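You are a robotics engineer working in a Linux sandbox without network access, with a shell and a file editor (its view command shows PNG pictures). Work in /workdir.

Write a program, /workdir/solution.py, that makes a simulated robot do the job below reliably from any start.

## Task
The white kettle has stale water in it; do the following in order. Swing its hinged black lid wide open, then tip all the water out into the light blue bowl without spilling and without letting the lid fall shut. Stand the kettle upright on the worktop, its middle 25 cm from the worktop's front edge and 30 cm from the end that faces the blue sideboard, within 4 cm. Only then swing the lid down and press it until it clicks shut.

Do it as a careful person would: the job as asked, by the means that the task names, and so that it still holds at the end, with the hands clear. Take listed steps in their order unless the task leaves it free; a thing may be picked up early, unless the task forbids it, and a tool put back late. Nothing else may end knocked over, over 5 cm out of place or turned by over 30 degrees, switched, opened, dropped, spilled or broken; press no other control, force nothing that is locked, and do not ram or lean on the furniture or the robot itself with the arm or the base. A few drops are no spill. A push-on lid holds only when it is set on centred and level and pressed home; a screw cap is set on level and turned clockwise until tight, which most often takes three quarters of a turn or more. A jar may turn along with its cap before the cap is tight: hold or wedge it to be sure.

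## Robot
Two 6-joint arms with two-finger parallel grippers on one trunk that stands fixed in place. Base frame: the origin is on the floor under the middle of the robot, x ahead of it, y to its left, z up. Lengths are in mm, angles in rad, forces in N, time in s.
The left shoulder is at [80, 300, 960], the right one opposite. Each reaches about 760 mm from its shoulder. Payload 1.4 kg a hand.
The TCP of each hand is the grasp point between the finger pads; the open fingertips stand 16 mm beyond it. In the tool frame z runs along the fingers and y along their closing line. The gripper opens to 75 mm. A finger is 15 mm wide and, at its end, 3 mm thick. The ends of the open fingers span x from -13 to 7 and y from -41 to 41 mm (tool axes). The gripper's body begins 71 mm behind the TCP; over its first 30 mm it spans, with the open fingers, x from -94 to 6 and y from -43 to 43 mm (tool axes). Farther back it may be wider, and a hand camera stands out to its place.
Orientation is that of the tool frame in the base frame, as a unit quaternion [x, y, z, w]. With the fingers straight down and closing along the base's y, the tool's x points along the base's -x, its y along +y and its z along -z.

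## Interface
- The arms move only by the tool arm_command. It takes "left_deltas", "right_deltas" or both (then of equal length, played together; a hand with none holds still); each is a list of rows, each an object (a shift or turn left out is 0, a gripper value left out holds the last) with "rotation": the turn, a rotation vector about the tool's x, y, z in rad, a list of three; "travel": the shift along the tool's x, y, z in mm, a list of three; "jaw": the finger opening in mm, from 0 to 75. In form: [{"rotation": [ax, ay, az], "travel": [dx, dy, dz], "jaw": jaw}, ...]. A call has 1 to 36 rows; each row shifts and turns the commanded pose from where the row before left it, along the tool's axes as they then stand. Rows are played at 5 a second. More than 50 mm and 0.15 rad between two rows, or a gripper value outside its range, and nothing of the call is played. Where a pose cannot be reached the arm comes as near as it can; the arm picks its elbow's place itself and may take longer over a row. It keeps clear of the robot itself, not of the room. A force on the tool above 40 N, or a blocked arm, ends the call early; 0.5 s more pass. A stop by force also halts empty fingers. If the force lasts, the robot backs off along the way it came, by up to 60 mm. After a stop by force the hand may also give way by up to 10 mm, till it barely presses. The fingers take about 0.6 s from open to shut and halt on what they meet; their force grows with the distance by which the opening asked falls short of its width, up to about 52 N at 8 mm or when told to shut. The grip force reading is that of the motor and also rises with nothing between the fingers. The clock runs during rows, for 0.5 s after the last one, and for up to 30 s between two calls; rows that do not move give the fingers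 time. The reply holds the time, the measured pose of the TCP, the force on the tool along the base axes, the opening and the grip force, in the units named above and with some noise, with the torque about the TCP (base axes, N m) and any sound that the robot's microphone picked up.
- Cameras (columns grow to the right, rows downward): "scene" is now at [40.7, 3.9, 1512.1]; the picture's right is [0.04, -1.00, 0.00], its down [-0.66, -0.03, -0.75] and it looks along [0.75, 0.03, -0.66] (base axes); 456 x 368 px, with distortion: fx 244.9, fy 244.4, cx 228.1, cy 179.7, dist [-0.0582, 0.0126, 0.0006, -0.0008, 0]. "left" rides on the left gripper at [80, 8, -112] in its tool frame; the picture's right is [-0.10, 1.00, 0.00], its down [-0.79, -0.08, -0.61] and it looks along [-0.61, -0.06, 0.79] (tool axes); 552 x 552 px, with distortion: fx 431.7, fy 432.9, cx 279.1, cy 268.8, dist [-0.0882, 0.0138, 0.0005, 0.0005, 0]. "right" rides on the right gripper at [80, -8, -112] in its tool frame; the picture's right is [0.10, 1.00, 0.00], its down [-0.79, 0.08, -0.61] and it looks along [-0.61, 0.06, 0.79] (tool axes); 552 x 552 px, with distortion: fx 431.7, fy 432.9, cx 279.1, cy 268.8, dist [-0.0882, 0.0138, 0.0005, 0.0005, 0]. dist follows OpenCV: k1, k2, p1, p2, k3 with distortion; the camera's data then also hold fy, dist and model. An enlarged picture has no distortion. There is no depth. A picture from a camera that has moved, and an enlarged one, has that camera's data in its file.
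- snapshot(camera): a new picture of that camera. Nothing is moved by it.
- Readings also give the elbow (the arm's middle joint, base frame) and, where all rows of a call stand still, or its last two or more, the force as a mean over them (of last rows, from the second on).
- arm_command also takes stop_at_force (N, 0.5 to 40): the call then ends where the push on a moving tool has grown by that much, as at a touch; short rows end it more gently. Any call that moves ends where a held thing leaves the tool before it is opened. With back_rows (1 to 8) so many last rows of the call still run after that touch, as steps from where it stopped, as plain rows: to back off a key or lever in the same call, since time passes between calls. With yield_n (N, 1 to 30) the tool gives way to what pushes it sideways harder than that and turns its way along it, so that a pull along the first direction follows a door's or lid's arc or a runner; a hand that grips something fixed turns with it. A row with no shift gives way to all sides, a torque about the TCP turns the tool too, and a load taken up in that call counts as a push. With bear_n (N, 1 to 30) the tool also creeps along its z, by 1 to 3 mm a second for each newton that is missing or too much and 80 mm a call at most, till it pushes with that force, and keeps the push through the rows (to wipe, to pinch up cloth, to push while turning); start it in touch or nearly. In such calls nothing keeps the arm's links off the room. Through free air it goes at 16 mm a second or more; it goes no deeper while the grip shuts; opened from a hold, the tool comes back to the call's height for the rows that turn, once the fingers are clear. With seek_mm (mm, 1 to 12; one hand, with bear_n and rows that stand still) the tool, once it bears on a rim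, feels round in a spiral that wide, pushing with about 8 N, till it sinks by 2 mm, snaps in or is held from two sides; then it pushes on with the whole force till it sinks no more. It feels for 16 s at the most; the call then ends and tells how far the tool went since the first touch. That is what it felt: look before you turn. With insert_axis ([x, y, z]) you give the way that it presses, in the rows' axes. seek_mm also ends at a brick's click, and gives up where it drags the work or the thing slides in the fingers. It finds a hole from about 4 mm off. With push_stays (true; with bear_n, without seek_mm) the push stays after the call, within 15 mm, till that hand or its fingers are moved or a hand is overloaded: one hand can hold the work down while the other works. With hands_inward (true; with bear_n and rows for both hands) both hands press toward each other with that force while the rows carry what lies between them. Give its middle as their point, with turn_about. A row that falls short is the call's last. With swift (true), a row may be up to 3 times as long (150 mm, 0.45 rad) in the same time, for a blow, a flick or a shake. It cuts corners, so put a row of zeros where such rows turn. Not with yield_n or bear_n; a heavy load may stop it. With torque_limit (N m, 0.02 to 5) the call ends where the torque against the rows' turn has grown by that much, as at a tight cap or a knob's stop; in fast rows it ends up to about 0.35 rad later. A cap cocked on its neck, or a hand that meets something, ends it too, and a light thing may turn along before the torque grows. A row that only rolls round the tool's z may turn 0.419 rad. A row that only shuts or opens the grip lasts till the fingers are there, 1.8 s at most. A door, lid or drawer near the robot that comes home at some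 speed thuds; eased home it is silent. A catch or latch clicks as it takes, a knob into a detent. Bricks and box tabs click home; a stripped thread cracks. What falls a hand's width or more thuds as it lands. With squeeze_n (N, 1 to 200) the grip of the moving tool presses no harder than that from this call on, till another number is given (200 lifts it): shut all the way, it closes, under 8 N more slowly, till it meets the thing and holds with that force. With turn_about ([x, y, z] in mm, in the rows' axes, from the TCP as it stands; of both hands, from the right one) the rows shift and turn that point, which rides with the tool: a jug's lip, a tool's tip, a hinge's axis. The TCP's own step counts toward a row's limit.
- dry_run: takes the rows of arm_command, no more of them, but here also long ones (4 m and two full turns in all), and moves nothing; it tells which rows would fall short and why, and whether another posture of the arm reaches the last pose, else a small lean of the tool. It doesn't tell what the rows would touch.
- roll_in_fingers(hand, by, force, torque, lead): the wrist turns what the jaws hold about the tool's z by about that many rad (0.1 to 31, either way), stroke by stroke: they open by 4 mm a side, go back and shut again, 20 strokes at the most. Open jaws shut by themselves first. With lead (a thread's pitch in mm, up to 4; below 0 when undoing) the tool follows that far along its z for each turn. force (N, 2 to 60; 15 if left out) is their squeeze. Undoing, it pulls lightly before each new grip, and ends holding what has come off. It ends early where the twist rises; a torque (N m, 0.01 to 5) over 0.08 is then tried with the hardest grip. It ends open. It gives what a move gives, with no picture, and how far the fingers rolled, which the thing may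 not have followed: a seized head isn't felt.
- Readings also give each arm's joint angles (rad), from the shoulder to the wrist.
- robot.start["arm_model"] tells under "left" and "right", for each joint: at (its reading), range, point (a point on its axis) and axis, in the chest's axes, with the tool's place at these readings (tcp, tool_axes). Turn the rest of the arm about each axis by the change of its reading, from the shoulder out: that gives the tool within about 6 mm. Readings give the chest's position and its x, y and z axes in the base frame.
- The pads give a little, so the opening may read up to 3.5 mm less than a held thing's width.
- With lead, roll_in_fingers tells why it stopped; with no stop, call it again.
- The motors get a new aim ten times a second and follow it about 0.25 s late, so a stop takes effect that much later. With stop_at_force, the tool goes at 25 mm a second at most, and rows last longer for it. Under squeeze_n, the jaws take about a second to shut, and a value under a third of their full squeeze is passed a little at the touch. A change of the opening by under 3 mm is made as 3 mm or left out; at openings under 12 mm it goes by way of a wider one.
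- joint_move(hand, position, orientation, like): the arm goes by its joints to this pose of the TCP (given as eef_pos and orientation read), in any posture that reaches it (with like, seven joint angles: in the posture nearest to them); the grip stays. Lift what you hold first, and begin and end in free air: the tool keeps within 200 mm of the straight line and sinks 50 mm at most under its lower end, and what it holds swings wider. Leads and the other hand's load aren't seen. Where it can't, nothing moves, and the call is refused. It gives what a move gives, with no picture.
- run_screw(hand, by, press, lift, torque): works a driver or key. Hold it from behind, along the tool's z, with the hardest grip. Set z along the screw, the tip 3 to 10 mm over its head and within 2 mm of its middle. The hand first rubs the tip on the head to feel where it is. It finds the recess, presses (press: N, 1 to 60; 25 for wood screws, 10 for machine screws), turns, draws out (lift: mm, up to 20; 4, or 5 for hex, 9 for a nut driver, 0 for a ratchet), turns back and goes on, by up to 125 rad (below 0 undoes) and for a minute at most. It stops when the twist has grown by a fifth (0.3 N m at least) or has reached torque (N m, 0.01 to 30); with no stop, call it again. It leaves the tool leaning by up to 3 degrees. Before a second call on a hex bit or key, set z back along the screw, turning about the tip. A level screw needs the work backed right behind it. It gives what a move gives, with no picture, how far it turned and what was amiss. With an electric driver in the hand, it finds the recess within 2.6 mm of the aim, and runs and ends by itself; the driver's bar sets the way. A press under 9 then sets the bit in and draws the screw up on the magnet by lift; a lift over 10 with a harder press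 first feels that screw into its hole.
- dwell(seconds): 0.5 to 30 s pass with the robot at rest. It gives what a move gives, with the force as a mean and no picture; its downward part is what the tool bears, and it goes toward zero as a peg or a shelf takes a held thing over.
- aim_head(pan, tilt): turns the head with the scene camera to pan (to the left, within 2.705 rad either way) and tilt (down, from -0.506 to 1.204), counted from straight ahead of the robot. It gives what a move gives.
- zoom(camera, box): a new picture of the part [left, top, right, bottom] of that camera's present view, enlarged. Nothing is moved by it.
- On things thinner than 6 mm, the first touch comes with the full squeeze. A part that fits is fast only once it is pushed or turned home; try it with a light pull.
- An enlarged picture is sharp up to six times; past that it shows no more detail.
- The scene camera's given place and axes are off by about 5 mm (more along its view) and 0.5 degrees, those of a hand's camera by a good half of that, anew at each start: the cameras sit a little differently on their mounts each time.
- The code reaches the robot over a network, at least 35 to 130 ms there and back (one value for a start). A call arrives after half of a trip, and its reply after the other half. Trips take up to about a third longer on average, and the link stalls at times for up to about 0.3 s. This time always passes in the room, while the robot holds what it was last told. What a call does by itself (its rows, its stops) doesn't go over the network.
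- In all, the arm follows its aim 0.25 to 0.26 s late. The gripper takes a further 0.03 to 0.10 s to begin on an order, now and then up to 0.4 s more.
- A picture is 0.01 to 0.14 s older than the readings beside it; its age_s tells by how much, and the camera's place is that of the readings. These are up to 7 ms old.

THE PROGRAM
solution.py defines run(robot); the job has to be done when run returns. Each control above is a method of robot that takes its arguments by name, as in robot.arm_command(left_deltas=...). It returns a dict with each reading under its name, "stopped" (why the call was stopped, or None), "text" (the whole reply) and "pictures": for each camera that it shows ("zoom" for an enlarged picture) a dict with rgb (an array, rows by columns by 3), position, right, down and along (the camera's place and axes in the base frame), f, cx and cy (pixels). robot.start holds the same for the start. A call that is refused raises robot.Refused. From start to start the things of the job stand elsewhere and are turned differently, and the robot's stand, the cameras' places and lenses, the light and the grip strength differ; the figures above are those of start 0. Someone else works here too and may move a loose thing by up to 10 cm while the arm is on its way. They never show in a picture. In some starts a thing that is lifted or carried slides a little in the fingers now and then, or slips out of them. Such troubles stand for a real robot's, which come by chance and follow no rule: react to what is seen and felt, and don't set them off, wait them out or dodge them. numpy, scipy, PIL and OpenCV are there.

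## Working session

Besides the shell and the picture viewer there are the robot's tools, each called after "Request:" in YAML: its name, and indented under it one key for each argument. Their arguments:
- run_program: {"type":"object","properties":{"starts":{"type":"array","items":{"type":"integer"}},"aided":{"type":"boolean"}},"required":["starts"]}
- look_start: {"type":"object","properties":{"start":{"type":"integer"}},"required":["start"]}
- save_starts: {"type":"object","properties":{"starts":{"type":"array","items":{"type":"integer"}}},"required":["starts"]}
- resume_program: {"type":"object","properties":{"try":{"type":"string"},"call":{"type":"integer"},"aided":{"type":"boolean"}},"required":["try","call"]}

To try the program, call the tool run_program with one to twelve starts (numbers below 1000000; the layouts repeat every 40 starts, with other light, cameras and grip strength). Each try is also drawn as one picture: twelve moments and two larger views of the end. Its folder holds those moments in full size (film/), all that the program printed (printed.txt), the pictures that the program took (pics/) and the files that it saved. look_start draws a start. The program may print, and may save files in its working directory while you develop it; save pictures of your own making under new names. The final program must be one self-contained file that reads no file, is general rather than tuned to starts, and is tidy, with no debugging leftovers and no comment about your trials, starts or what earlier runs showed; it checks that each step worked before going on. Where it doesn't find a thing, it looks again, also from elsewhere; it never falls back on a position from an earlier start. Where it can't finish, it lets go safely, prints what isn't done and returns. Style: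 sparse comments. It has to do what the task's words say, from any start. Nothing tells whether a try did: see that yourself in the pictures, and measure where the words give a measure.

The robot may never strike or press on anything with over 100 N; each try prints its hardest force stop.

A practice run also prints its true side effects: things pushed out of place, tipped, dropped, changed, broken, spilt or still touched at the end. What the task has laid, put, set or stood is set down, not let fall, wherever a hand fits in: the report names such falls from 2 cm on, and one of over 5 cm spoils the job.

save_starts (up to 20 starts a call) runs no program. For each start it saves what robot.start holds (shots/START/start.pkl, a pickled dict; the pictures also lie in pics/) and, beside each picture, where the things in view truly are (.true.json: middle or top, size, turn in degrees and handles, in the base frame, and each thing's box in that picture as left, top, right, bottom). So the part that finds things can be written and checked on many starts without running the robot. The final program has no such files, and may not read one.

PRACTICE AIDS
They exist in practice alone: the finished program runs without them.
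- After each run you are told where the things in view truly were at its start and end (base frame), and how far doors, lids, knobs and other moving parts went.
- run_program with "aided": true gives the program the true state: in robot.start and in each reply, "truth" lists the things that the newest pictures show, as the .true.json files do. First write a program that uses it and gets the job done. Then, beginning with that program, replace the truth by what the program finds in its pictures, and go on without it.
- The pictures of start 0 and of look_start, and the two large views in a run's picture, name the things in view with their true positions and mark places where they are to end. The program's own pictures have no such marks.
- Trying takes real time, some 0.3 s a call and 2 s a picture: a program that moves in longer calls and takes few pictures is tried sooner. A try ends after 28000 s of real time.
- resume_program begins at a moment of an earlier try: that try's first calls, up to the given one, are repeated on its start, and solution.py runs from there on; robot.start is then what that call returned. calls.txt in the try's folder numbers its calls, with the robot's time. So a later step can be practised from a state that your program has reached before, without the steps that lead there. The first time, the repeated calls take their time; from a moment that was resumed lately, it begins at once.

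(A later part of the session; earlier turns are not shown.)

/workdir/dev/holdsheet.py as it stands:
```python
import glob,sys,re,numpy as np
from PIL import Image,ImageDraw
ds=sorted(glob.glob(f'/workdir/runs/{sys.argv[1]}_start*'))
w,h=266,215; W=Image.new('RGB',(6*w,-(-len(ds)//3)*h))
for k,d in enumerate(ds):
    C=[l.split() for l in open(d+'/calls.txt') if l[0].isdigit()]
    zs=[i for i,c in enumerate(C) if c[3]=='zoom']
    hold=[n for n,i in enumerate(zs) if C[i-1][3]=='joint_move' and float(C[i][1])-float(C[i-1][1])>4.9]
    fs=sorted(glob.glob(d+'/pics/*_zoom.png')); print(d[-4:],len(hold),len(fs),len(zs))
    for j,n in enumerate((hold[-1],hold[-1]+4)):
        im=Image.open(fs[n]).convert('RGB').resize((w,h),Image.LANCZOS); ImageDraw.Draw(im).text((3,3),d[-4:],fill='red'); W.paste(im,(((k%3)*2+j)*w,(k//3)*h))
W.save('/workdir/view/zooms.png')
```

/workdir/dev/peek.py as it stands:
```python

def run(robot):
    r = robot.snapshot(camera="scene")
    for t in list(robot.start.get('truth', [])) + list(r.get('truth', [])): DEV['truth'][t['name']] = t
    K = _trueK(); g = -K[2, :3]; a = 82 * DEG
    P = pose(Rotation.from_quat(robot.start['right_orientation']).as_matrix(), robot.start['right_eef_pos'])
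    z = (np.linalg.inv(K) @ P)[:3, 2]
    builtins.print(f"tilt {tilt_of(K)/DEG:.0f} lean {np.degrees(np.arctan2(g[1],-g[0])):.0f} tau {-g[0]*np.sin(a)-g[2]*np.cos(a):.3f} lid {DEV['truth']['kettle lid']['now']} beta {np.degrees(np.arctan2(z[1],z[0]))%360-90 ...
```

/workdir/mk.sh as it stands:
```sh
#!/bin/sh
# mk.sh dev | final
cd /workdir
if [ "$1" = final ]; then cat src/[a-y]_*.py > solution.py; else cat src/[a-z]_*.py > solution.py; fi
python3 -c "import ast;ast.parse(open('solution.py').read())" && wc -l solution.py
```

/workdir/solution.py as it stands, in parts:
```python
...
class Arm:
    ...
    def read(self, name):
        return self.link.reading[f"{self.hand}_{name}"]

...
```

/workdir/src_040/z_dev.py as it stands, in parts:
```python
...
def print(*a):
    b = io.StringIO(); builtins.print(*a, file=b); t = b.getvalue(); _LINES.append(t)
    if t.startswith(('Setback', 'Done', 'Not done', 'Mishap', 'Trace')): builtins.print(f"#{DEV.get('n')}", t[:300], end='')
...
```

```bash
cd /workdir && for s in 7009 7014; do echo == $s; python3 - <<E
C=[l.split() for l in open('/workdir/runs/053_start$s/calls.txt') if l[0].isdigit()]
for i,c in enumerate(C):
    if c[3]=='zoom' and C[i-1][3]=='joint_move' and float(c[1])-float(C[i-1][1])>4.9:
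        for k in range(i-4,i+3): print(' '.join(C[k])[:140])
        print()
E
cat runs/053_start$s/printed.txt; done; cat src/f_job.py
```

```text
== 7009
159 205.6 s joint_move
160 206.4 s joint_move
161 207.1 s joint_move
162 207.9 s joint_move
163 212.9 s zoom
164 214.6 s joint_move
165 215.4 s joint_move

Done: the kettle is empty, stands on its place, and its lid has clicked shut.
== 7014
148 172.0 s joint_move
149 172.8 s joint_move
150 173.7 s joint_move
151 174.5 s joint_move
152 179.6 s zoom
153 180.8 s joint_move
154 181.5 s joint_move

Done: the kettle is empty, stands on its place, and its lid has clicked shut.
# ---------------------------------------------------------------- the job

VIEWS = ((-0.12, 0.72), (0.3, 0.78), (-0.5, 0.78), (0.1, 0.6))
NEAR_GOAL = 28.0
STRETCHED = -0.7  # the mark of a hold that takes the whole length of the arm
ON_WORKTOP = np.array([15, 15, 10, 0.012, 0.012, 0.2])
IN_HAND = np.array([7, 7, 7, 0.08, 0.08, 0.08])
BY_READING = np.array([20, 20, 20, 0.07, 0.07, 0.07])
GRIP = BAR + 25 * Z
SLIPS = [pose(rot(axis, angle * DEG), GRIP - drop * Z) @ pose(p=-GRIP) for axis, drop, angles in
         ((Z, 0, (9, 18, -9, 28, -18, -28)), (Y, 0, (-8, -16)), (Y, 25, (0, -15)),
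          (X, 0, (8, -8, 16, -16, 26, -26)), (Y, 50, (0, -15, -30))) for angle in angles]


class Job:
    def __init__(self, robot):
        self.link = Link(robot)
        self.arms = {hand: Arm(self.link, hand) for hand in SIDE}
        self.scene = self.overview = self.view = self.corner = None
        self.eye_off = np.zeros(3)  # of the head's camera from its given place
        self.emptied = self.latched = self.lid_fell = False
        self.tried, self.grips = [], 0  # holds aimed at and holds made since the last step that worked

    # -- looking

    def without_robot(self, pic):
        pic = dict(pic, position=pic["position"] + self.eye_off)
        for arm in self.arms.values():
            centres, radii = arm_balls(arm.hand, arm.pose)
            hide(pic, centres, radii + 4)
        return pic

    def turn_head(self, view):
        if view != self.view:
            self.link("aim_head", pan=view[0], tilt=view[1])
        self.view = view
        self.overview = self.without_robot(self.link("snapshot", camera="scene")["pictures"]["scene"])

    def close_up(self, point, size):
        height, width = self.overview["rgb"].shape[:2]
        depth = (point - self.overview["position"]) @ self.overview["along"]
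        half = np.minimum(self.overview["f"] * size / depth * np.array([1.24, 1]), [width / 2, height / 2])
        middle = np.clip(project(self.overview, point), half, [width, height] - half)
        box = np.r_[middle - half, middle + half].round().astype(int).tolist()
        return self.without_robot(self.link("zoom", camera="scene", box=box)["pictures"]["zoom"])

    def places(self):
        return move(self.corner, flat_grid(range(40, 420, 8), range(-950, -30, 8)) - TOP * Z)

    def grounded(self, K):
        """Slides the head's camera along its line of sight till the kettle it saw stands on the worktop."""
        eye = self.overview["position"]
        ray = move(K, 100 * Z) - eye
        slide = ray * (TOP - K[2, 3]) / ray[2]
        if abs(self.eye_off + slide).max() < 25:
            self.eye_off, self.overview["position"] = self.eye_off + slide, eye + slide
            self.corner = shifted(self.corner, slide + (self.corner[:3, 3] - eye) * slide[2] / (eye[2] - TOP))
        return standing(*(K[:3, 3] + slide)[:2], yaw_of(K))

    def find_kettle(self):
        """The standing kettle's pose and its lid's angle (the lid rests only shut or wide open), or None."""
        for spot in kettle_spots(self.overview, self.places()):
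            pic = self.close_up(spot + 140 * Z, 200)
            share, _, K = best_fit(fit_kettle(pic, K, lid, ON_WORKTOP, K[:3, 3]) for K, lid in guess_kettle(pic, spot)[:5])
            if share > 0.52:
                raised = fit_kettle(pic, K, OPEN, ON_WORKTOP, K[:3, 3]).lid_share > 0.33
                return self.grounded(K), OPEN * raised
        return None

    def look(self):
        """Finds the worktop, the bowl and the kettle, if need be with the head turned elsewhere."""
        bowl = kettle = None
        for view in VIEWS:
            self.turn_head(view)
            if self.corner is None:
                corner, score = find_worktop(self.overview)
                if score < 0.3:
                    continue
                self.corner = corner
            kettle = kettle or self.find_kettle()
            if bowl is None:
                place, score = find_bowl(self.overview, self.places())
                bowl = place if score > 0.3 else None
            if bowl is not None and kettle:
                self.scene = Scene(self.corner, bowl, *kettle, list(self.tried))
                if view != VIEWS[0]:
                    self.turn_head(VIEWS[0])
                return
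        raise Setback("the worktop, the bowl or the upright kettle is not to be seen")

    def watch(self, arm, spread=IN_HAND, search=15):
        """Sees how the kettle sits in the hand and whether its lid has fallen; tells if it was seen."""
        K, lid, tcp = arm.kettle, self.scene.lid, arm.pose[:3, 3]
        pic = self.close_up(move(K, 130 * Z + 20 * X), 220)
        fit = fit_kettle(pic, K, lid, spread, tcp, search)
        if lid and fit.lid_share < 0.25:
            fallen = fit_kettle(pic, K, 0, spread, tcp, search)
            if fallen.share > max(fit.share + 0.1, 0.5):
                fit, self.scene.lid, self.lid_fell = fallen, 0, True
        for slip in SLIPS:
            if fit.share > 0.55 or spread is not IN_HAND:
                break
            fit = best_fit([fit, fit_kettle(pic, K @ slip, self.scene.lid, IN_HAND, tcp, search)])
        if fit.share > 0.4:
            arm.hold(fit.kettle)
        return fit.share > 0.4

    def watch_bowl(self, arm):
        """Sees where the bowl is now, beside or under the held kettle; tells if it was seen."""
        pic = self.close_up(self.scene.bowl + 40 * Z, 240)
        hide(pic, move(arm.kettle, KETTLE_BALLS[:, :3]), KETTLE_BALLS[:, 3] + 14)
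        place, score = find_bowl(pic, flat_grid(*(np.arange(-160, 161, 8) + c for c in self.scene.bowl[:2])))
        if score > 0.25:
            self.scene.bowl = place
        return score > 0.25

    def sight(self, arm, K, *doubts):
        """The standing kettle's pose as the arm reads it, by the hand's camera and a guess."""
        self.link("snapshot", camera=arm.hand)
        pic, knob = arm.picture(), move(K, KNOB)
        ray = unit(knob - pic["position"])
        for doubt in doubts:
            fit = best_fit(fit_kettle(pic, shifted(K, ray * doubt * off), self.scene.lid, BY_READING * doubt, knob, int(51 * doubt))
                           for off in (0, -14, 14))
            if fit.share > 0.45:
                return fit.kettle
        raise Setback("the kettle does not show where it was expected")

    # -- taking and leaving

    def travel(self, arm, T, jaw=None):
        for stage in self.scene.plan_travel(arm.hand, arm.aim, T) if self.scene else [T]:
            arm.glide(by_joints(arm.hand, arm.aim, stage), pace=1.6, jaw=jaw, trim=np.zeros(6))

    def take(self, arm, grasp, squeeze=200, above=0.0):
        """Closes in by the hand's camera and grips; gives the kettle's pose for this arm's readings."""
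        far, near = STAND_OFFS
        seen = self.scene.kettle
        self.tried.append(seen @ grasp)
        self.travel(arm, backed(seen @ grasp, far), jaw=75)
        K = self.sight(arm, seen, 1, 1.7)
        arm.way_in = far - near
        for _ in range(3):
            arm.go(backed(K @ grasp, near) @ pose(p=-above / 2 * X))
            K, before = self.sight(arm, K, 0.45, 1), K
            if gap(K @ grasp, before @ grasp)[0] < 12:
                break
        aside = np.linalg.norm((move(K, KNOB) - move(seen, KNOB))[:2])
        if gap(K, seen)[1] > 12 * DEG or aside > 40 and len(self.tried) == 1:
            raise Setback("the hand does not find the kettle where the head saw it")
        # A wrist that is askew of its reading sees the way to go askew as well.
        axes, target, tcp = blend(K, seen, 0.7)[:3, :3], K @ grasp, arm.pose[:3, 3]
        target[:3, 3] = tcp + axes @ K[:3, :3].T @ (target[:3, 3] - tcp)
        arm.way_in = far
        self.grips += 1
        arm.go(target @ pose(p=(-above, 0, -45)), jaw=JAW, pace=0.7)
        arm.go(target, pace=0.4, trim=arm.corrected(0.9)[1])
        if gap(arm.pose, arm.aim)[0] > 14:
            raise Setback("the fingers met something on their way in")
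        arm.jaws(0, squeeze_n=squeeze)
        if abs(arm.read("gripper_width") - THICK) > 4.5:
            raise Setback("the fingers missed their hold")
        return pose(axes, target[:3, 3] - axes @ grasp[:3, 3])

    def take_knob(self, arm, grasp, squeeze):
        """Comes down to the knob at a slant, so low as to brush the lid; after a miss at another height."""
        lower = (4, 7, 1, 10)[self.grips % 4] - 3 * bool(self.scene.lid)
        return self.take(arm, swing(self.scene.lid) @ grasp @ pose(p=lower * X), squeeze, above=6 + max(lower, 0))

    def withdraw(self, arm):
        """Stands down what the hand carries, lets go and parks the arm out of the view."""
        if gap(arm.aim, arm.park)[0] < 1:
            return
        if arm.grasp is not None and arm.holds():
            self.stand_down(arm, self.scene.plan_set_down(arm.hand, arm.grasp))
        if arm.read("gripper_width") < JAW - 8:
            arm.let_go()
        way_out, arm.way_in = arm.way_in, 0
        if way_out:
            arm.go(backed(arm.aim, way_out))
        elif arm.aim[2, 2] < -0.9:
            arm.go(pose(pointing(0, 70 * DEG), arm_foot(arm.hand) + (190, -30 * SIDE[arm.hand], 90)), pace=2)
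        self.travel(arm, arm.park)
        arm.step()

    def take_up(self, arm, grasp):
        self.take(arm, grasp)
        arm.hold(self.scene.kettle)
        if not self.watch(arm, ON_WORKTOP, 30):
            arm.let_go()
            raise Setback("the kettle is not to be seen in the hand")
        K = self.scene.kettle = standing(*arm.kettle[:2, 3], yaw_of(arm.kettle))
        arm.bear(straight(arm.aim, shifted(arm.aim, LOW / 2 * Z)), load=0.95 if self.emptied else 1.1)
        self.bring(arm, shifted(K, LOW * Z), pace=0.25)
        self.watch(arm)

    def bring(self, arm, K, pace=1.0, point=np.zeros(3)):
        """Moves the held kettle straight to a pose."""
        arm.carry(straight(arm.aimed_kettle, K, point), pace)

    def ferry(self, arm, K):
        """Moves the held kettle a long way, and sees on the way how it sits in the hand."""
        way = straight(arm.aimed_kettle, K)
        legs = int(length_of(way) / 12) + 1
        for leg in range(legs):
            if leg:
                self.watch(arm)
            self.bring(arm, way((leg + 1) / legs))

    def stand_down(self, arm, K):
        """Brings the held kettle over a stand, above the bowl if it is high, and lowers it onto it."""
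        if arm.kettle[2, 3] > TOP + 2.5 * LOW:
            self.ferry(arm, self.scene.over(arm.hand, K, arm.grasp))
        for height in (LOW + 5, LOW / 2):
            self.watch(arm)
            self.bring(arm, shifted(K, height * Z), pace=0.6)
        self.watch(arm)
        arm.bear(straight(arm.aim, shifted(K, -2 * Z) @ arm.grasp), pace=0.5, load=0.0)
        self.scene.kettle = K
        arm.let_go()

    # -- the steps

    def twist(self, hand, grasp, route):
        """One stroke that turns and slides the kettle on the worktop, held by its knob."""
        arm = self.arms[hand]
        top, held = move(self.take_knob(arm, grasp, 200), KNOB[2] * Z), arm.aim
        steps = np.c_[route[:, :3, 3] - route[0, :3, 3], np.unwrap([yaw_of(T) for T in route]) - yaw_of(route[0])]

        def stroke(u):
            *shift, turn = (np.interp(u, np.linspace(0, 1, len(steps)), column) for column in steps.T)
            return pose(rot(Z, turn), top + shift - rot(Z, turn) @ top) @ held

        arm.glide(stroke, pace=0.8)
        self.scene.kettle = route[-1]
        arm.let_go()

    def carry(self, *stands):
        """Carries the kettle to one of the stands, or puts it back if the bowl has come to be there."""
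        hand, grasp, K = self.scene.plan_carry(*stands)
        arm, self.latched = self.arms[hand], False
        self.take_up(arm, grasp)
        self.watch_bowl(arm)
        self.stand_down(arm, K if self.scene.stand_mark(K) > -0.3 else self.scene.kettle)

    def make_ready(self):
        """Turns or moves the kettle till its lid and its handle are in easy reach."""
        stroke = not self.scene.lid and self.scene.plan_twist()
        if stroke:
            self.twist(*stroke)
        else:
            self.carry(*self.scene.handier_stands())

    def swing_lid(self, *angles):
        """Takes the lid by its knob and swings it to one angle after the other; gives the arm, still holding."""
        hand, grasp, _ = LID_GRASPS[np.argmax(self.scene.lid_marks(self.scene.kettle))]
        arm, angles = self.arms[hand], (self.scene.lid, *angles)
        K = self.take_knob(arm, grasp, 25)
        held = np.linalg.inv(K @ swing(angles[0])) @ arm.aim
        for start, end in zip(angles, angles[1:]):
            arm.clicked = False
            arm.glide(lambda u: K @ swing(start + (end - start) * u) @ held, pace=0.8)
            if not arm.holds():
                raise Setback("the knob has slipped from the fingers")
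            self.scene.lid = np.clip(end, 0, OPEN)
        return arm

    def open_lid(self):
        self.swing_lid(OPEN + 7 * DEG).let_go()

    def shut_lid(self):
        arm = self.swing_lid(2 * DEG) if self.scene.lid else self.swing_lid(25 * DEG, 2 * DEG)
        arm.load_at = np.zeros(3)
        for press in (0.3, 0.5):
            arm.go(arm.aim, load=-press)
            if arm.clicked:
                break
        self.latched = arm.clicked
        arm.let_go()
        if not self.latched:
            raise Setback("the lid did not click")

    def tip(self, arm, bowl, stance, to):
        """Tips the held kettle from one stance to the next, and on the way takes off what it is out of its pose."""
        first = pouring(bowl, stance)
        onto = straight(arm.aimed_kettle, first, LIP)
        arm.carry(lambda u: onto(u) @ np.linalg.inv(first) @ pouring(bowl, stance + (to - stance) * u), 1.1)
        return to

    def tip_out(self, arm):
        """Empties the kettle and tips it back; tips it back at once where the bowl has moved away."""
        scene, bowl, stages = self.scene, self.scene.bowl, range(len(TILTS))
        stance, _ = scene.plan_stance(bowl, arm.grasp, np.array([wrap(yaw_of(arm.kettle) + np.pi), 0, 40, 0]), stages)
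        self.ferry(arm, pouring(bowl, stance))
        try:
            for i in stages[1:]:
                dry = TILTS[i] < 65 * DEG
                if not self.watch(arm) and dry:
                    raise Setback("the kettle is not to be seen in the hand")
                if not scene.lid:
                    raise Setback("the lid has fallen shut")
                if TILTS[i] < 90 * DEG and not self.watch_bowl(arm) and dry:
                    raise Setback("the bowl is not to be seen")
                if np.linalg.norm(scene.bowl - bowl) > 20:
                    return
                to, mark = scene.plan_stance(bowl, arm.grasp, stance, stages[i:])
                if mark < -0.1:
                    raise Setback("the arm cannot tip the kettle further with this hold")
                stance = self.tip(arm, bowl, stance, to)
            time.sleep(5)
            self.watch(arm)
            self.emptied = tilt_of(arm.kettle) > 102 * DEG
        finally:
            back = [i for i in (6, 4, 2, 0) if TILTS[i] < stance[3]]
            while back and arm.holds():
                stance = self.tip(arm, bowl, stance, scene.plan_stance(bowl, arm.grasp, stance, back)[0])
                self.watch(arm)
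                back.pop(0)

    def pour(self):
        arm, scene = self.arms["right"], self.scene
        self.take_up(arm, POUR_GRASP)
        self.bring(arm, scene.over("right", scene.kettle, arm.grasp))
        for _ in range(3):
            self.watch(arm)
            self.tip_out(arm)
            if self.emptied:
                break
        self.stand_down(arm, scene.plan_set_down("right", arm.grasp))

    def next_step(self):
        """The step that is due by what was last seen, or None when all is done."""
        scene = self.scene
        if not self.emptied:
            if scene.ready_mark(scene.kettle) < 0.35:
                return self.make_ready
            return self.pour if scene.lid else self.open_lid
        if self.latched and not scene.lid and scene.off_goal(scene.kettle) < NEAR_GOAL + 5:
            return None
        if scene.off_goal(scene.kettle) > NEAR_GOAL or scene.lid_marks(scene.kettle).max() < STRETCHED - 0.3:
            return lambda: self.carry(*scene.goal_stands(STRETCHED))
        return self.shut_lid


def run(robot):
    job, setbacks = Job(robot), 0
    for turn in range(30):
        try:
            for arm in job.arms.values():
                job.withdraw(arm)
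            if setbacks > 9 or turn > 25:
                break
            job.look()
            step = job.next_step()
            if step is None:
                print("Not done: keeping the lid from falling shut. All else is done." if job.lid_fell else
                      "Done: the kettle is empty, stands on its place, and its lid has clicked shut.")
                return
            step()
            job.tried, job.grips = [], 0
        except Setback as setback:
            setbacks += 1
            print(f"Setback: {setback}.")
    print("Not done:", "standing the kettle on its place and shutting the lid." if job.emptied else
          "emptying the kettle, standing it on its place and shutting the lid.")
```

```bash
cd /workdir && cat src/[a-z]_*.py dev/peek.py > solution.py && python3 -c "import ast;ast.parse(open('solution.py').read())"
```

```text
(no output)
```

Request:
resume_program:
  try: "runs/053_start7009"
  call: 163
  aided: true

```text
start 7009: the program ran to its end; ended at 213 s after 1 calls; force stops 0; side effects: kettle tipped; kettle is still touched; picture: runs/054_start7009/film.png
truly, at the start (base frame, mm): kettle lid middle [623.0, -11.0, 1109.0], turned to -0.0 degrees (shut 0.0, open 82.0); kettle middle [597.0, 1.0, 1008.0], turned 156.0 degrees; bowl middle [673.0, -303.0, 951.0], turned -103.0 degrees; kettle switch middle [615.0, 99.0, 932.0], turned to -0.0 degrees (shut 0.0, open 14.0)
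truly, at the end (base frame, mm): kettle lid middle [681.0, -237.0, 1089.0], turned to 81.0 degrees (shut 0.0, open 82.0); kettle middle [591.0, -359.0, 1138.0], turned 76.0 degrees; bowl middle [673.0, -303.0, 951.0], turned -103.0 degrees; left sink counter worktop top [738.0, -27.0, 910.0], turned -90.0 degrees; kettle switch middle [472.0, -350.0, 1177.0], turned to -0.0 degrees (shut 0.0, open 14.0); spray bottle trigger middle [908.0, -180.0, 1135.0], turned to -0.0 degrees (shut 0.0, open 20.0); spray bottle middle [908.0, -216.0, 1045.0], turned -90.0 degrees
truly, parts that move: kettle lid turns from 0 (shut) to 82 (open) degrees: -0 at the start, -0 to 82 on the way, 81 at the end; kettle switch turns from 0 (shut) to 14 (open) degrees: -0 at the start, -0 to -0 on the way, -0 at the end; spray bottle trigger turns from 0 (shut) to 20 (open) degrees: -0 at the start, -0 to -0 on the way, -0 at the end; tap spout turns from 0 (shut) to 60 (open) degrees: 0 at the start, 0 to 0 on the way, 0 at the end
tilt 116 lean -10 tau 0.818 lid 81.0 beta 22.3 pitch 12.1
```

Request:
resume_program:
  try: "runs/053_start7014"
  call: 152
  aided: true

```text
start 7014: the program ran to its end; ended at 180 s after 1 calls; force stops 0; side effects: kettle tipped; kettle is still touched; picture: runs/055_start7014/film.png
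truly, at the start (base frame, mm): kettle lid middle [534.0, 247.0, 1109.0], turned to -0.0 degrees (shut 0.0, open 82.0); kettle middle [562.0, 245.0, 1008.0], turned -3.0 degrees; bowl middle [660.0, -111.0, 951.0], turned -119.0 degrees; left sink counter worktop top [738.0, 73.0, 910.0], turned -90.0 degrees; kettle switch middle [581.0, 148.0, 932.0], turned to -0.0 degrees (shut 0.0, open 14.0); sink counter cupboard door middle [477.0, 128.0, 515.0], turned to 0.0 degrees (shut 0.0, open 94.0)
truly, at the end (base frame, mm): kettle lid middle [669.0, -37.0, 1110.0], turned to 81.0 degrees (shut 0.0, open 82.0); kettle middle [618.0, -185.0, 1138.0], turned 118.0 degrees; bowl middle [660.0, -111.0, 951.0], turned -119.0 degrees; left sink counter worktop top [738.0, 73.0, 910.0], turned -90.0 degrees; kettle switch middle [499.0, -220.0, 1153.0], turned to -0.0 degrees (shut 0.0, open 14.0); spray bottle trigger middle [840.0, 57.0, 1135.0], turned to -0.0 degrees (shut 0.0, open 20.0); spray bottle middle [840.0, 21.0, 1045.0], turned -90.0 degrees
truly, parts that move: kettle lid turns from 0 (shut) to 82 (open) degrees: -0 at the start, -0 to 82 on the way, 81 at the end; kettle switch turns from 0 (shut) to 14 (open) degrees: -0 at the start, -0 to -0 on the way, -0 at the end; sink counter cupboard door turns from 0 (shut) to 94 (open) degrees: 0 at the start, 0 to 0 on the way, 0 at the end; spray bottle trigger turns from 0 (shut) to 20 (open) degrees: -0 at the start, -0 to -0 on the way, -0 at the end; tap spout turns from 0 (shut) to 60 (open) degrees: 0 at the start, 0 to 0 on the way, 0 at the end
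tilt 107 lean -19 tau 0.855 lid 81.0 beta 23.4 pitch 12.8
```

```bash
cd /workdir && ./mk.sh final && cmp solution.py dev/solution_052.py && echo restored
```

```text
1281 solution.py
restored
```

Request:
run_program:
  starts: [7019,7022,7023,7024,7026,7027,7028,7029,7031,7032,7033,7035]

```text
start 7019: the program ran to its end; ended at 305 s after 263 calls; force stops 0; side effects: none; picture: runs/056_start7019/film.png
truly, at the start (base frame, mm): kettle lid middle [635.0, 137.0, 1109.0], turned to -0.0 degrees (shut 0.0, open 82.0); kettle middle [607.0, 135.0, 1008.0], turned -174.0 degrees; bowl middle [561.0, -128.0, 951.0], turned -94.0 degrees; left sink counter worktop top [738.0, 23.0, 910.0], turned -90.0 degrees; kettle switch middle [573.0, 228.0, 932.0], turned to -0.0 degrees (shut 0.0, open 14.0)
truly, at the end (base frame, mm): kettle lid middle [688.0, 115.0, 1109.0], turned to -0.0 degrees (shut 0.0, open 82.0); kettle middle [676.0, 90.0, 1008.0], turned -115.0 degrees; bowl middle [561.0, -128.0, 951.0], turned -94.0 degrees; left sink counter worktop top [738.0, 23.0, 910.0], turned -90.0 degrees
truly, parts that move: kettle lid turns from 0 (shut) to 82 (open) degrees: -0 at the start, -0 to 82 on the way, -0 at the end; kettle switch turns from 0 (shut) to 14 (open) degrees: -0 at the start, -0 to -0 on the way, 0 at the end; spray bottle trigger turns from 0 (shut) to 20 (open) degrees: -0 at the start, -0 to -0 on the way, -0 at the end; tap spout turns from 0 (shut) to 60 (open) degrees: 0 at the start, 0 to 0 on the way, 0 at the end
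Done: the kettle is empty, stands on its place, and its lid has clicked shut.

start 7022: the program ran to its end; ended at 325 s after 283 calls; force stops 0; side effects: none; picture: runs/056_start7022/film.png
truly, at the start (base frame, mm): kettle lid middle [615.0, 179.0, 1109.0], turned to -0.0 degrees (shut 0.0, open 82.0); kettle middle [643.0, 175.0, 1008.0], turned -8.0 degrees; bowl middle [662.0, -234.0, 951.0], turned -52.0 degrees; left sink counter worktop top [738.0, -27.0, 910.0], turned -90.0 degrees; kettle switch middle [653.0, 76.0, 932.0], turned to -0.0 degrees (shut 0.0, open 14.0)
truly, at the end (base frame, mm): kettle lid middle [684.0, 68.0, 1109.0], turned to -0.0 degrees (shut 0.0, open 82.0); kettle middle [675.0, 42.0, 1008.0], turned -109.0 degrees; bowl middle [662.0, -234.0, 951.0], turned -52.0 degrees; left sink counter worktop top [738.0, -27.0, 910.0], turned -90.0 degrees
truly, parts that move: kettle lid turns from 0 (shut) to 82 (open) degrees: -0 at the start, -0 to 82 on the way, -0 at the end; kettle switch turns from 0 (shut) to 14 (open) degrees: -0 at the start, -0 to -0 on the way, 0 at the end; spray bottle trigger turns from 0 (shut) to 20 (open) degrees: -0 at the start, -0 to -0 on the way, -0 at the end; tap spout turns from 0 (shut) to 60 (open) degrees: 0 at the start, 0 to 0 on the way, 0 at the end
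Done: the kettle is empty, stands on its place, and its lid has clicked shut.

start 7023: the program ran to its end; ended at 284 s after 261 calls; force stops 0; side effects: none; picture: runs/056_start7023/film.png
truly, at the start (base frame, mm): kettle lid middle [541.0, 183.0, 1109.0], turned to -0.0 degrees (shut 0.0, open 82.0); kettle middle [548.0, 156.0, 1008.0], turned -75.0 degrees; bowl middle [666.0, -234.0, 951.0], turned -86.0 degrees; left sink counter worktop top [738.0, -27.0, 910.0], turned -90.0 degrees; kettle switch middle [461.0, 107.0, 932.0], turned to -0.0 degrees (shut 0.0, open 14.0)
truly, at the end (base frame, mm): kettle lid middle [692.0, 59.0, 1109.0], turned to -0.0 degrees (shut 0.0, open 82.0); kettle middle [682.0, 33.0, 1008.0], turned -109.0 degrees; bowl middle [666.0, -234.0, 951.0], turned -86.0 degrees; left sink counter worktop top [738.0, -27.0, 910.0], turned -90.0 degrees
truly, parts that move: kettle lid turns from 0 (shut) to 82 (open) degrees: -0 at the start, -0 to 82 on the way, -0 at the end; kettle switch turns from 0 (shut) to 14 (open) degrees: -0 at the start, -0 to -0 on the way, 0 at the end; spray bottle trigger turns from 0 (shut) to 20 (open) degrees: -0 at the start, -0 to -0 on the way, -0 at the end; tap spout turns from 0 (shut) to 60 (open) degrees: 0 at the start, 0 to 0 on the way, 0 at the end
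Done: the kettle is empty, stands on its place, and its lid has clicked shut.

start 7024: the program ran to its end; ended at 351 s after 291 calls; force stops 0; side effects: none; picture: runs/056_start7024/film.png
truly, at the start (base frame, mm): kettle lid middle [500.0, 13.0, 1109.0], turned to -0.0 degrees (shut 0.0, open 82.0); kettle middle [521.0, 31.0, 1008.0], turned 43.0 degrees; bowl middle [551.0, -278.0, 951.0], turned 176.0 degrees
truly, at the end (base frame, mm): kettle lid middle [678.0, 113.0, 1109.0], turned to -0.0 degrees (shut 0.0, open 82.0); kettle middle [673.0, 86.0, 1008.0], turned -99.0 degrees; bowl middle [551.0, -278.0, 951.0], turned 176.0 degrees; left sink counter worktop top [738.0, 23.0, 910.0], turned -90.0 degrees
truly, parts that move: kettle lid turns from 0 (shut) to 82 (open) degrees: -0 at the start, -0 to 82 on the way, -0 at the end; spray bottle trigger turns from 0 (shut) to 20 (open) degrees: -0 at the start, -0 to -0 on the way, -0 at the end; kettle switch turns from 0 (shut) to 14 (open) degrees: 0 at the start, 0 to 0 on the way, 0 at the end; tap spout turns from 0 (shut) to 60 (open) degrees: 0 at the start, 0 to 0 on the way, 0 at the end
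Done: the kettle is empty, stands on its place, and its lid has clicked shut.

start 7026: the program ran to its end; ended at 357 s after 284 calls; force stops 0; side effects: none; picture: runs/056_start7026/film.png
truly, at the start (base frame, mm): kettle lid middle [561.0, 151.0, 1109.0], turned to -0.0 degrees (shut 0.0, open 82.0); kettle middle [544.0, 174.0, 1008.0], turned 126.0 degrees; bowl middle [594.0, -155.0, 951.0], turned 124.0 degrees; left sink counter worktop top [738.0, 73.0, 910.0], turned -90.0 degrees; kettle switch middle [608.0, 251.0, 932.0], turned to -0.0 degrees (shut 0.0, open 14.0); sink counter cupboard door middle [477.0, 128.0, 515.0], turned to 0.0 degrees (shut 0.0, open 94.0)
truly, at the end (base frame, mm): kettle lid middle [673.0, 168.0, 1109.0], turned to -0.0 degrees (shut 0.0, open 82.0); kettle middle [665.0, 141.0, 1008.0], turned -105.0 degrees; bowl middle [594.0, -155.0, 951.0], turned 124.0 degrees; left sink counter worktop top [738.0, 73.0, 910.0], turned -90.0 degrees
truly, parts that move: kettle lid turns from 0 (shut) to 82 (open) degrees: -0 at the start, -0 to 82 on the way, -0 at the end; kettle switch turns from 0 (shut) to 14 (open) degrees: -0 at the start, -0 to -0 on the way, 0 at the end; sink counter cupboard door turns from 0 (shut) to 94 (open) degrees: 0 at the start, 0 to 0 on the way, 0 at the end; spray bottle trigger turns from 0 (shut) to 20 (open) degrees: -0 at the start, -0 to -0 on the way, -0 at the end; tap spout turns from 0 (shut) to 60 (open) degrees: 0 at the start, 0 to 0 on the way, 0 at the end
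Done: the kettle is empty, stands on its place, and its lid has clicked shut.

start 7027: the program ran to its end; ended at 403 s after 327 calls; force stops 0; side effects: none; picture: runs/056_start7027/film.png
truly, at the start (base frame, mm): kettle lid middle [570.0, -31.0, 1109.0], turned to -0.0 degrees (shut 0.0, open 82.0); kettle middle [578.0, -4.0, 1008.0], turned 75.0 degrees; bowl middle [762.0, -255.0, 951.0], turned 75.0 degrees
truly, at the end (base frame, mm): kettle lid middle [715.0, 118.0, 1109.0], turned to -0.0 degrees (shut 0.0, open 82.0); kettle middle [701.0, 93.0, 1008.0], turned -118.0 degrees; bowl middle [762.0, -255.0, 951.0], turned 75.0 degrees
truly, parts that move: kettle lid turns from 0 (shut) to 82 (open) degrees: -0 at the start, -0 to 82 on the way, -0 at the end; spray bottle trigger turns from 0 (shut) to 20 (open) degrees: -0 at the start, -0 to -0 on the way, -0 at the end; kettle switch turns from 0 (shut) to 14 (open) degrees: 0 at the start, 0 to 0 on the way, 0 at the end; tap spout turns from 0 (shut) to 60 (open) degrees: 0 at the start, 0 to 0 on the way, 0 at the end
Done: the kettle is empty, stands on its place, and its lid has clicked shut.

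start 7028: the program ran to its end; ended at 375 s after 349 calls; force stops 0; side effects: none; picture: runs/056_start7028/film.png
truly, at the start (base frame, mm): kettle lid middle [649.0, 199.0, 1109.0], turned to -0.0 degrees (shut 0.0, open 82.0); kettle middle [656.0, 172.0, 1008.0], turned -73.0 degrees; bowl middle [687.0, -232.0, 951.0], turned 159.0 degrees; left sink counter worktop top [788.0, 73.0, 910.0], turned -90.0 degrees; kettle switch middle [571.0, 121.0, 932.0], turned to -0.0 degrees (shut 0.0, open 14.0); sink counter cupboard door middle [527.0, 128.0, 515.0], turned to 0.0 degrees (shut 0.0, open 94.0)
truly, at the end (base frame, mm): kettle lid middle [732.0, 164.0, 1109.0], turned to -0.0 degrees (shut 0.0, open 82.0); kettle middle [722.0, 138.0, 1008.0], turned -111.0 degrees; bowl middle [687.0, -232.0, 951.0], turned 159.0 degrees; left sink counter worktop top [788.0, 73.0, 910.0], turned -90.0 degrees
truly, parts that move: kettle lid turns from 0 (shut) to 82 (open) degrees: -0 at the start, -0 to 82 on the way, -0 at the end; kettle switch turns from 0 (shut) to 14 (open) degrees: -0 at the start, -0 to -0 on the way, 0 at the end; sink counter cupboard door turns from 0 (shut) to 94 (open) degrees: 0 at the start, 0 to 0 on the way, 0 at the end; spray bottle trigger turns from 0 (shut) to 20 (open) degrees: -0 at the start, -0 to -0 on the way, -0 at the end; tap spout turns from 0 (shut) to 60 (open) degrees: 0 at the start, 0 to 0 on the way, 0 at the end
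Done: the kettle is empty, stands on its place, and its lid has clicked shut.

start 7029: the program ran to its end; ended at 371 s after 313 calls; force stops 0; side effects: none; picture: runs/056_start7029/film.png
truly, at the start (base frame, mm): kettle lid middle [526.0, 136.0, 1109.0], turned to -0.0 degrees (shut 0.0, open 82.0); kettle middle [554.0, 129.0, 1008.0], turned -13.0 degrees; bowl middle [636.0, -117.0, 951.0], turned -149.0 degrees; left sink counter worktop top [738.0, 73.0, 910.0], turned -90.0 degrees; kettle switch middle [554.0, 29.0, 932.0], turned to -0.0 degrees (shut 0.0, open 14.0); sink counter cupboard door middle [477.0, 128.0, 515.0], turned to 0.0 degrees (shut 0.0, open 94.0)
truly, at the end (base frame, mm): kettle lid middle [687.0, 157.0, 1109.0], turned to -0.0 degrees (shut 0.0, open 82.0); kettle middle [682.0, 129.0, 1008.0], turned -99.0 degrees; bowl middle [636.0, -117.0, 951.0], turned -149.0 degrees; left sink counter worktop top [738.0, 73.0, 910.0], turned -90.0 degrees
truly, parts that move: kettle lid turns from 0 (shut) to 82 (open) degrees: -0 at the start, -0 to 82 on the way, -0 at the end; kettle switch turns from 0 (shut) to 14 (open) degrees: -0 at the start, -0 to -0 on the way, 0 at the end; sink counter cupboard door turns from 0 (shut) to 94 (open) degrees: 0 at the start, 0 to 0 on the way, 0 at the end; spray bottle trigger turns from 0 (shut) to 20 (open) degrees: -0 at the start, -0 to -0 on the way, -0 at the end; tap spout turns from 0 (shut) to 60 (open) degrees: 0 at the start, 0 to 0 on the way, 0 at the end
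Done: the kettle is empty, stands on its place, and its lid has clicked shut.

start 7031: the program ran to its end; ended at 368 s after 332 calls; force stops 0; side effects: none; picture: runs/056_start7031/film.png
truly, at the start (base frame, mm): kettle lid middle [640.0, 96.0, 1109.0], turned to -0.0 degrees (shut 0.0, open 82.0); kettle middle [648.0, 69.0, 1008.0], turned -72.0 degrees; bowl middle [582.0, -182.0, 951.0], turned -92.0 degrees; kettle switch middle [563.0, 17.0, 932.0], turned to -0.0 degrees (shut 0.0, open 14.0); sink counter cupboard door middle [527.0, 128.0, 515.0], turned to 0.0 degrees (shut 0.0, open 94.0)
truly, at the end (base frame, mm): kettle lid middle [729.0, 160.0, 1109.0], turned to -0.0 degrees (shut 0.0, open 82.0); kettle middle [717.0, 135.0, 1008.0], turned -113.0 degrees; bowl middle [582.0, -182.0, 951.0], turned -92.0 degrees; left sink counter worktop top [788.0, 73.0, 910.0], turned -90.0 degrees
truly, parts that move: kettle lid turns from 0 (shut) to 82 (open) degrees: -0 at the start, -0 to 82 on the way, -0 at the end; kettle switch turns from 0 (shut) to 14 (open) degrees: -0 at the start, -0 to -0 on the way, 0 at the end; sink counter cupboard door turns from 0 (shut) to 94 (open) degrees: 0 at the start, 0 to 0 on the way, 0 at the end; spray bottle trigger turns from 0 (shut) to 20 (open) degrees: -0 at the start, -0 to -0 on the way, -0 at the end; tap spout turns from 0 (shut) to 60 (open) degrees: 0 at the start, 0 to 0 on the way, 0 at the end
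Done: the kettle is empty, stands on its place, and its lid has clicked shut.

start 7032: the program ran to its end; ended at 396 s after 333 calls; force stops 0; side effects: none; picture: runs/056_start7032/film.png
truly, at the start (base frame, mm): kettle lid middle [608.0, 101.0, 1109.0], turned to -0.0 degrees (shut 0.0, open 82.0); kettle middle [581.0, 94.0, 1008.0], turned -163.0 degrees; bowl middle [623.0, -221.0, 951.0], turned -98.0 degrees; left sink counter worktop top [788.0, 23.0, 910.0], turned -90.0 degrees; kettle switch middle [530.0, 179.0, 932.0], turned to -0.0 degrees (shut 0.0, open 14.0)
truly, at the end (base frame, mm): kettle lid middle [723.0, 115.0, 1109.0], turned to -0.0 degrees (shut 0.0, open 82.0); kettle middle [709.0, 91.0, 1008.0], turned -121.0 degrees; bowl middle [623.0, -221.0, 951.0], turned -98.0 degrees
truly, parts that move: kettle lid turns from 0 (shut) to 82 (open) degrees: -0 at the start, -0 to 82 on the way, -0 at the end; kettle switch turns from 0 (shut) to 14 (open) degrees: -0 at the start, -0 to -0 on the way, 0 at the end; spray bottle trigger turns from 0 (shut) to 20 (open) degrees: -0 at the start, -0 to -0 on the way, -0 at the end; tap spout turns from 0 (shut) to 60 (open) degrees: 0 at the start, 0 to 0 on the way, 0 at the end
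Done: the kettle is empty, stands on its place, and its lid has clicked shut.

start 7033: the program ran to its end; ended at 413 s after 350 calls; force stops 0; side effects: none; picture: runs/056_start7033/film.png
truly, at the start (base frame, mm): kettle lid middle [648.0, 95.0, 1109.0], turned to -0.0 degrees (shut 0.0, open 82.0); kettle middle [676.0, 99.0, 1008.0], turned 9.0 degrees; bowl middle [652.0, -195.0, 951.0], turned 52.0 degrees; sink counter cupboard door middle [527.0, 128.0, 515.0], turned to 0.0 degrees (shut 0.0, open 94.0); kettle switch middle [715.0, 7.0, 932.0], turned to -0.0 degrees (shut 0.0, open 14.0)
truly, at the end (base frame, mm): kettle lid middle [717.0, 171.0, 1109.0], turned to -0.0 degrees (shut 0.0, open 82.0); kettle middle [707.0, 145.0, 1008.0], turned -110.0 degrees; bowl middle [652.0, -195.0, 951.0], turned 52.0 degrees
truly, parts that move: kettle lid turns from 0 (shut) to 82 (open) degrees: -0 at the start, -0 to 82 on the way, -0 at the end; sink counter cupboard door turns from 0 (shut) to 94 (open) degrees: 0 at the start, 0 to 0 on the way, 0 at the end; kettle switch turns from 0 (shut) to 14 (open) degrees: -0 at the start, -0 to -0 on the way, 0 at the end; spray bottle trigger turns from 0 (shut) to 20 (open) degrees: -0 at the start, -0 to -0 on the way, -0 at the end; tap spout turns from 0 (shut) to 60 (open) degrees: 0 at the start, 0 to 0 on the way, 0 at the end
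Done: the kettle is empty, stands on its place, and its lid has clicked shut.

start 7035: the program ran to its end; ended at 406 s after 323 calls; force stops 0; side effects: none; picture: runs/056_start7035/film.png
truly, at the start (base frame, mm): kettle lid middle [621.0, 41.0, 1109.0], turned to -0.0 degrees (shut 0.0, open 82.0); kettle middle [644.0, 57.0, 1008.0], turned 36.0 degrees; bowl middle [766.0, -221.0, 951.0], turned -4.0 degrees
truly, at the end (base frame, mm): kettle lid middle [718.0, 116.0, 1109.0], turned to -0.0 degrees (shut 0.0, open 82.0); kettle middle [704.0, 91.0, 1008.0], turned -119.0 degrees; bowl middle [766.0, -221.0, 951.0], turned -4.0 degrees
truly, parts that move: kettle lid turns from 0 (shut) to 82 (open) degrees: -0 at the start, -0 to 82 on the way, -0 at the end; spray bottle trigger turns from 0 (shut) to 20 (open) degrees: -0 at the start, -0 to -0 on the way, -0 at the end; kettle switch turns from 0 (shut) to 14 (open) degrees: 0 at the start, 0 to 0 on the way, 0 at the end; tap spout turns from 0 (shut) to 60 (open) degrees: 0 at the start, 0 to 0 on the way, 0 at the end
Done: the kettle is empty, stands on its place, and its lid has clicked shut.
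```

```bash
cd /workdir && cat dev/off.py && python3 - <<'E'
import numpy as np
R={7019:((680,100),(688,115),(676,90)),7022:((680,50),(684,68),(675,42)),7023:((680,50),(692,59),(682,33)),7024:((680,100),(678,113),(673,86)),7026:((680,150),(673,168),(665,141)),7027:((730,100),(715,118),(701,93)),7028:((730,150),(732,164),(722,138)),7029:((680,150),(687,157),(682,129)),7031:((730,150),(729,160),(717,135)),7032:((730,100),(723,115),(709,91)),7033:((730,150),(717,171),(707,145)),7035:((730,100),(718,116),(704,91))}
for s,(g,l,m) in R.items(): print(s,'axis off %.0f  middle off %.0f'%(np.hypot(*np.subtract(l,g)),np.hypot(*np.subtract(m,g))))
E
python3 dev/holdsheet.py 056
```

```text
import sys,numpy as np
# off.py goalx,goaly:lidx,lidy:midx,midy ...
for a in sys.argv[1:]:
    s,g,l,m=a.split(':'); g,l,m=(np.array(x.split(','),float) for x in (g,l,m))
    print(s,'lid middle off %.0f, kettle middle off %.0f'%(np.linalg.norm(l-g),np.linalg.norm(m-g)))
7019 axis off 17  middle off 11
7022 axis off 18  middle off 9
7023 axis off 15  middle off 17
7024 axis off 13  middle off 16
7026 axis off 19  middle off 17
7027 axis off 23  middle off 30
7028 axis off 14  middle off 14
7029 axis off 10  middle off 21
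7031 axis off 10  middle off 20
7032 axis off 17  middle off 23
7033 axis off 25  middle off 24
7035 axis off 20  middle off 28
7019 1 32 32
7022 1 33 33
7023 1 32 32
7024 1 34 34
7026 1 34 34
7027 1 40 40
7028 1 40 40
7029 1 40 40
7031 1 40 40
7032 1 40 40
7033 1 41 41
7035 1 39 39
```

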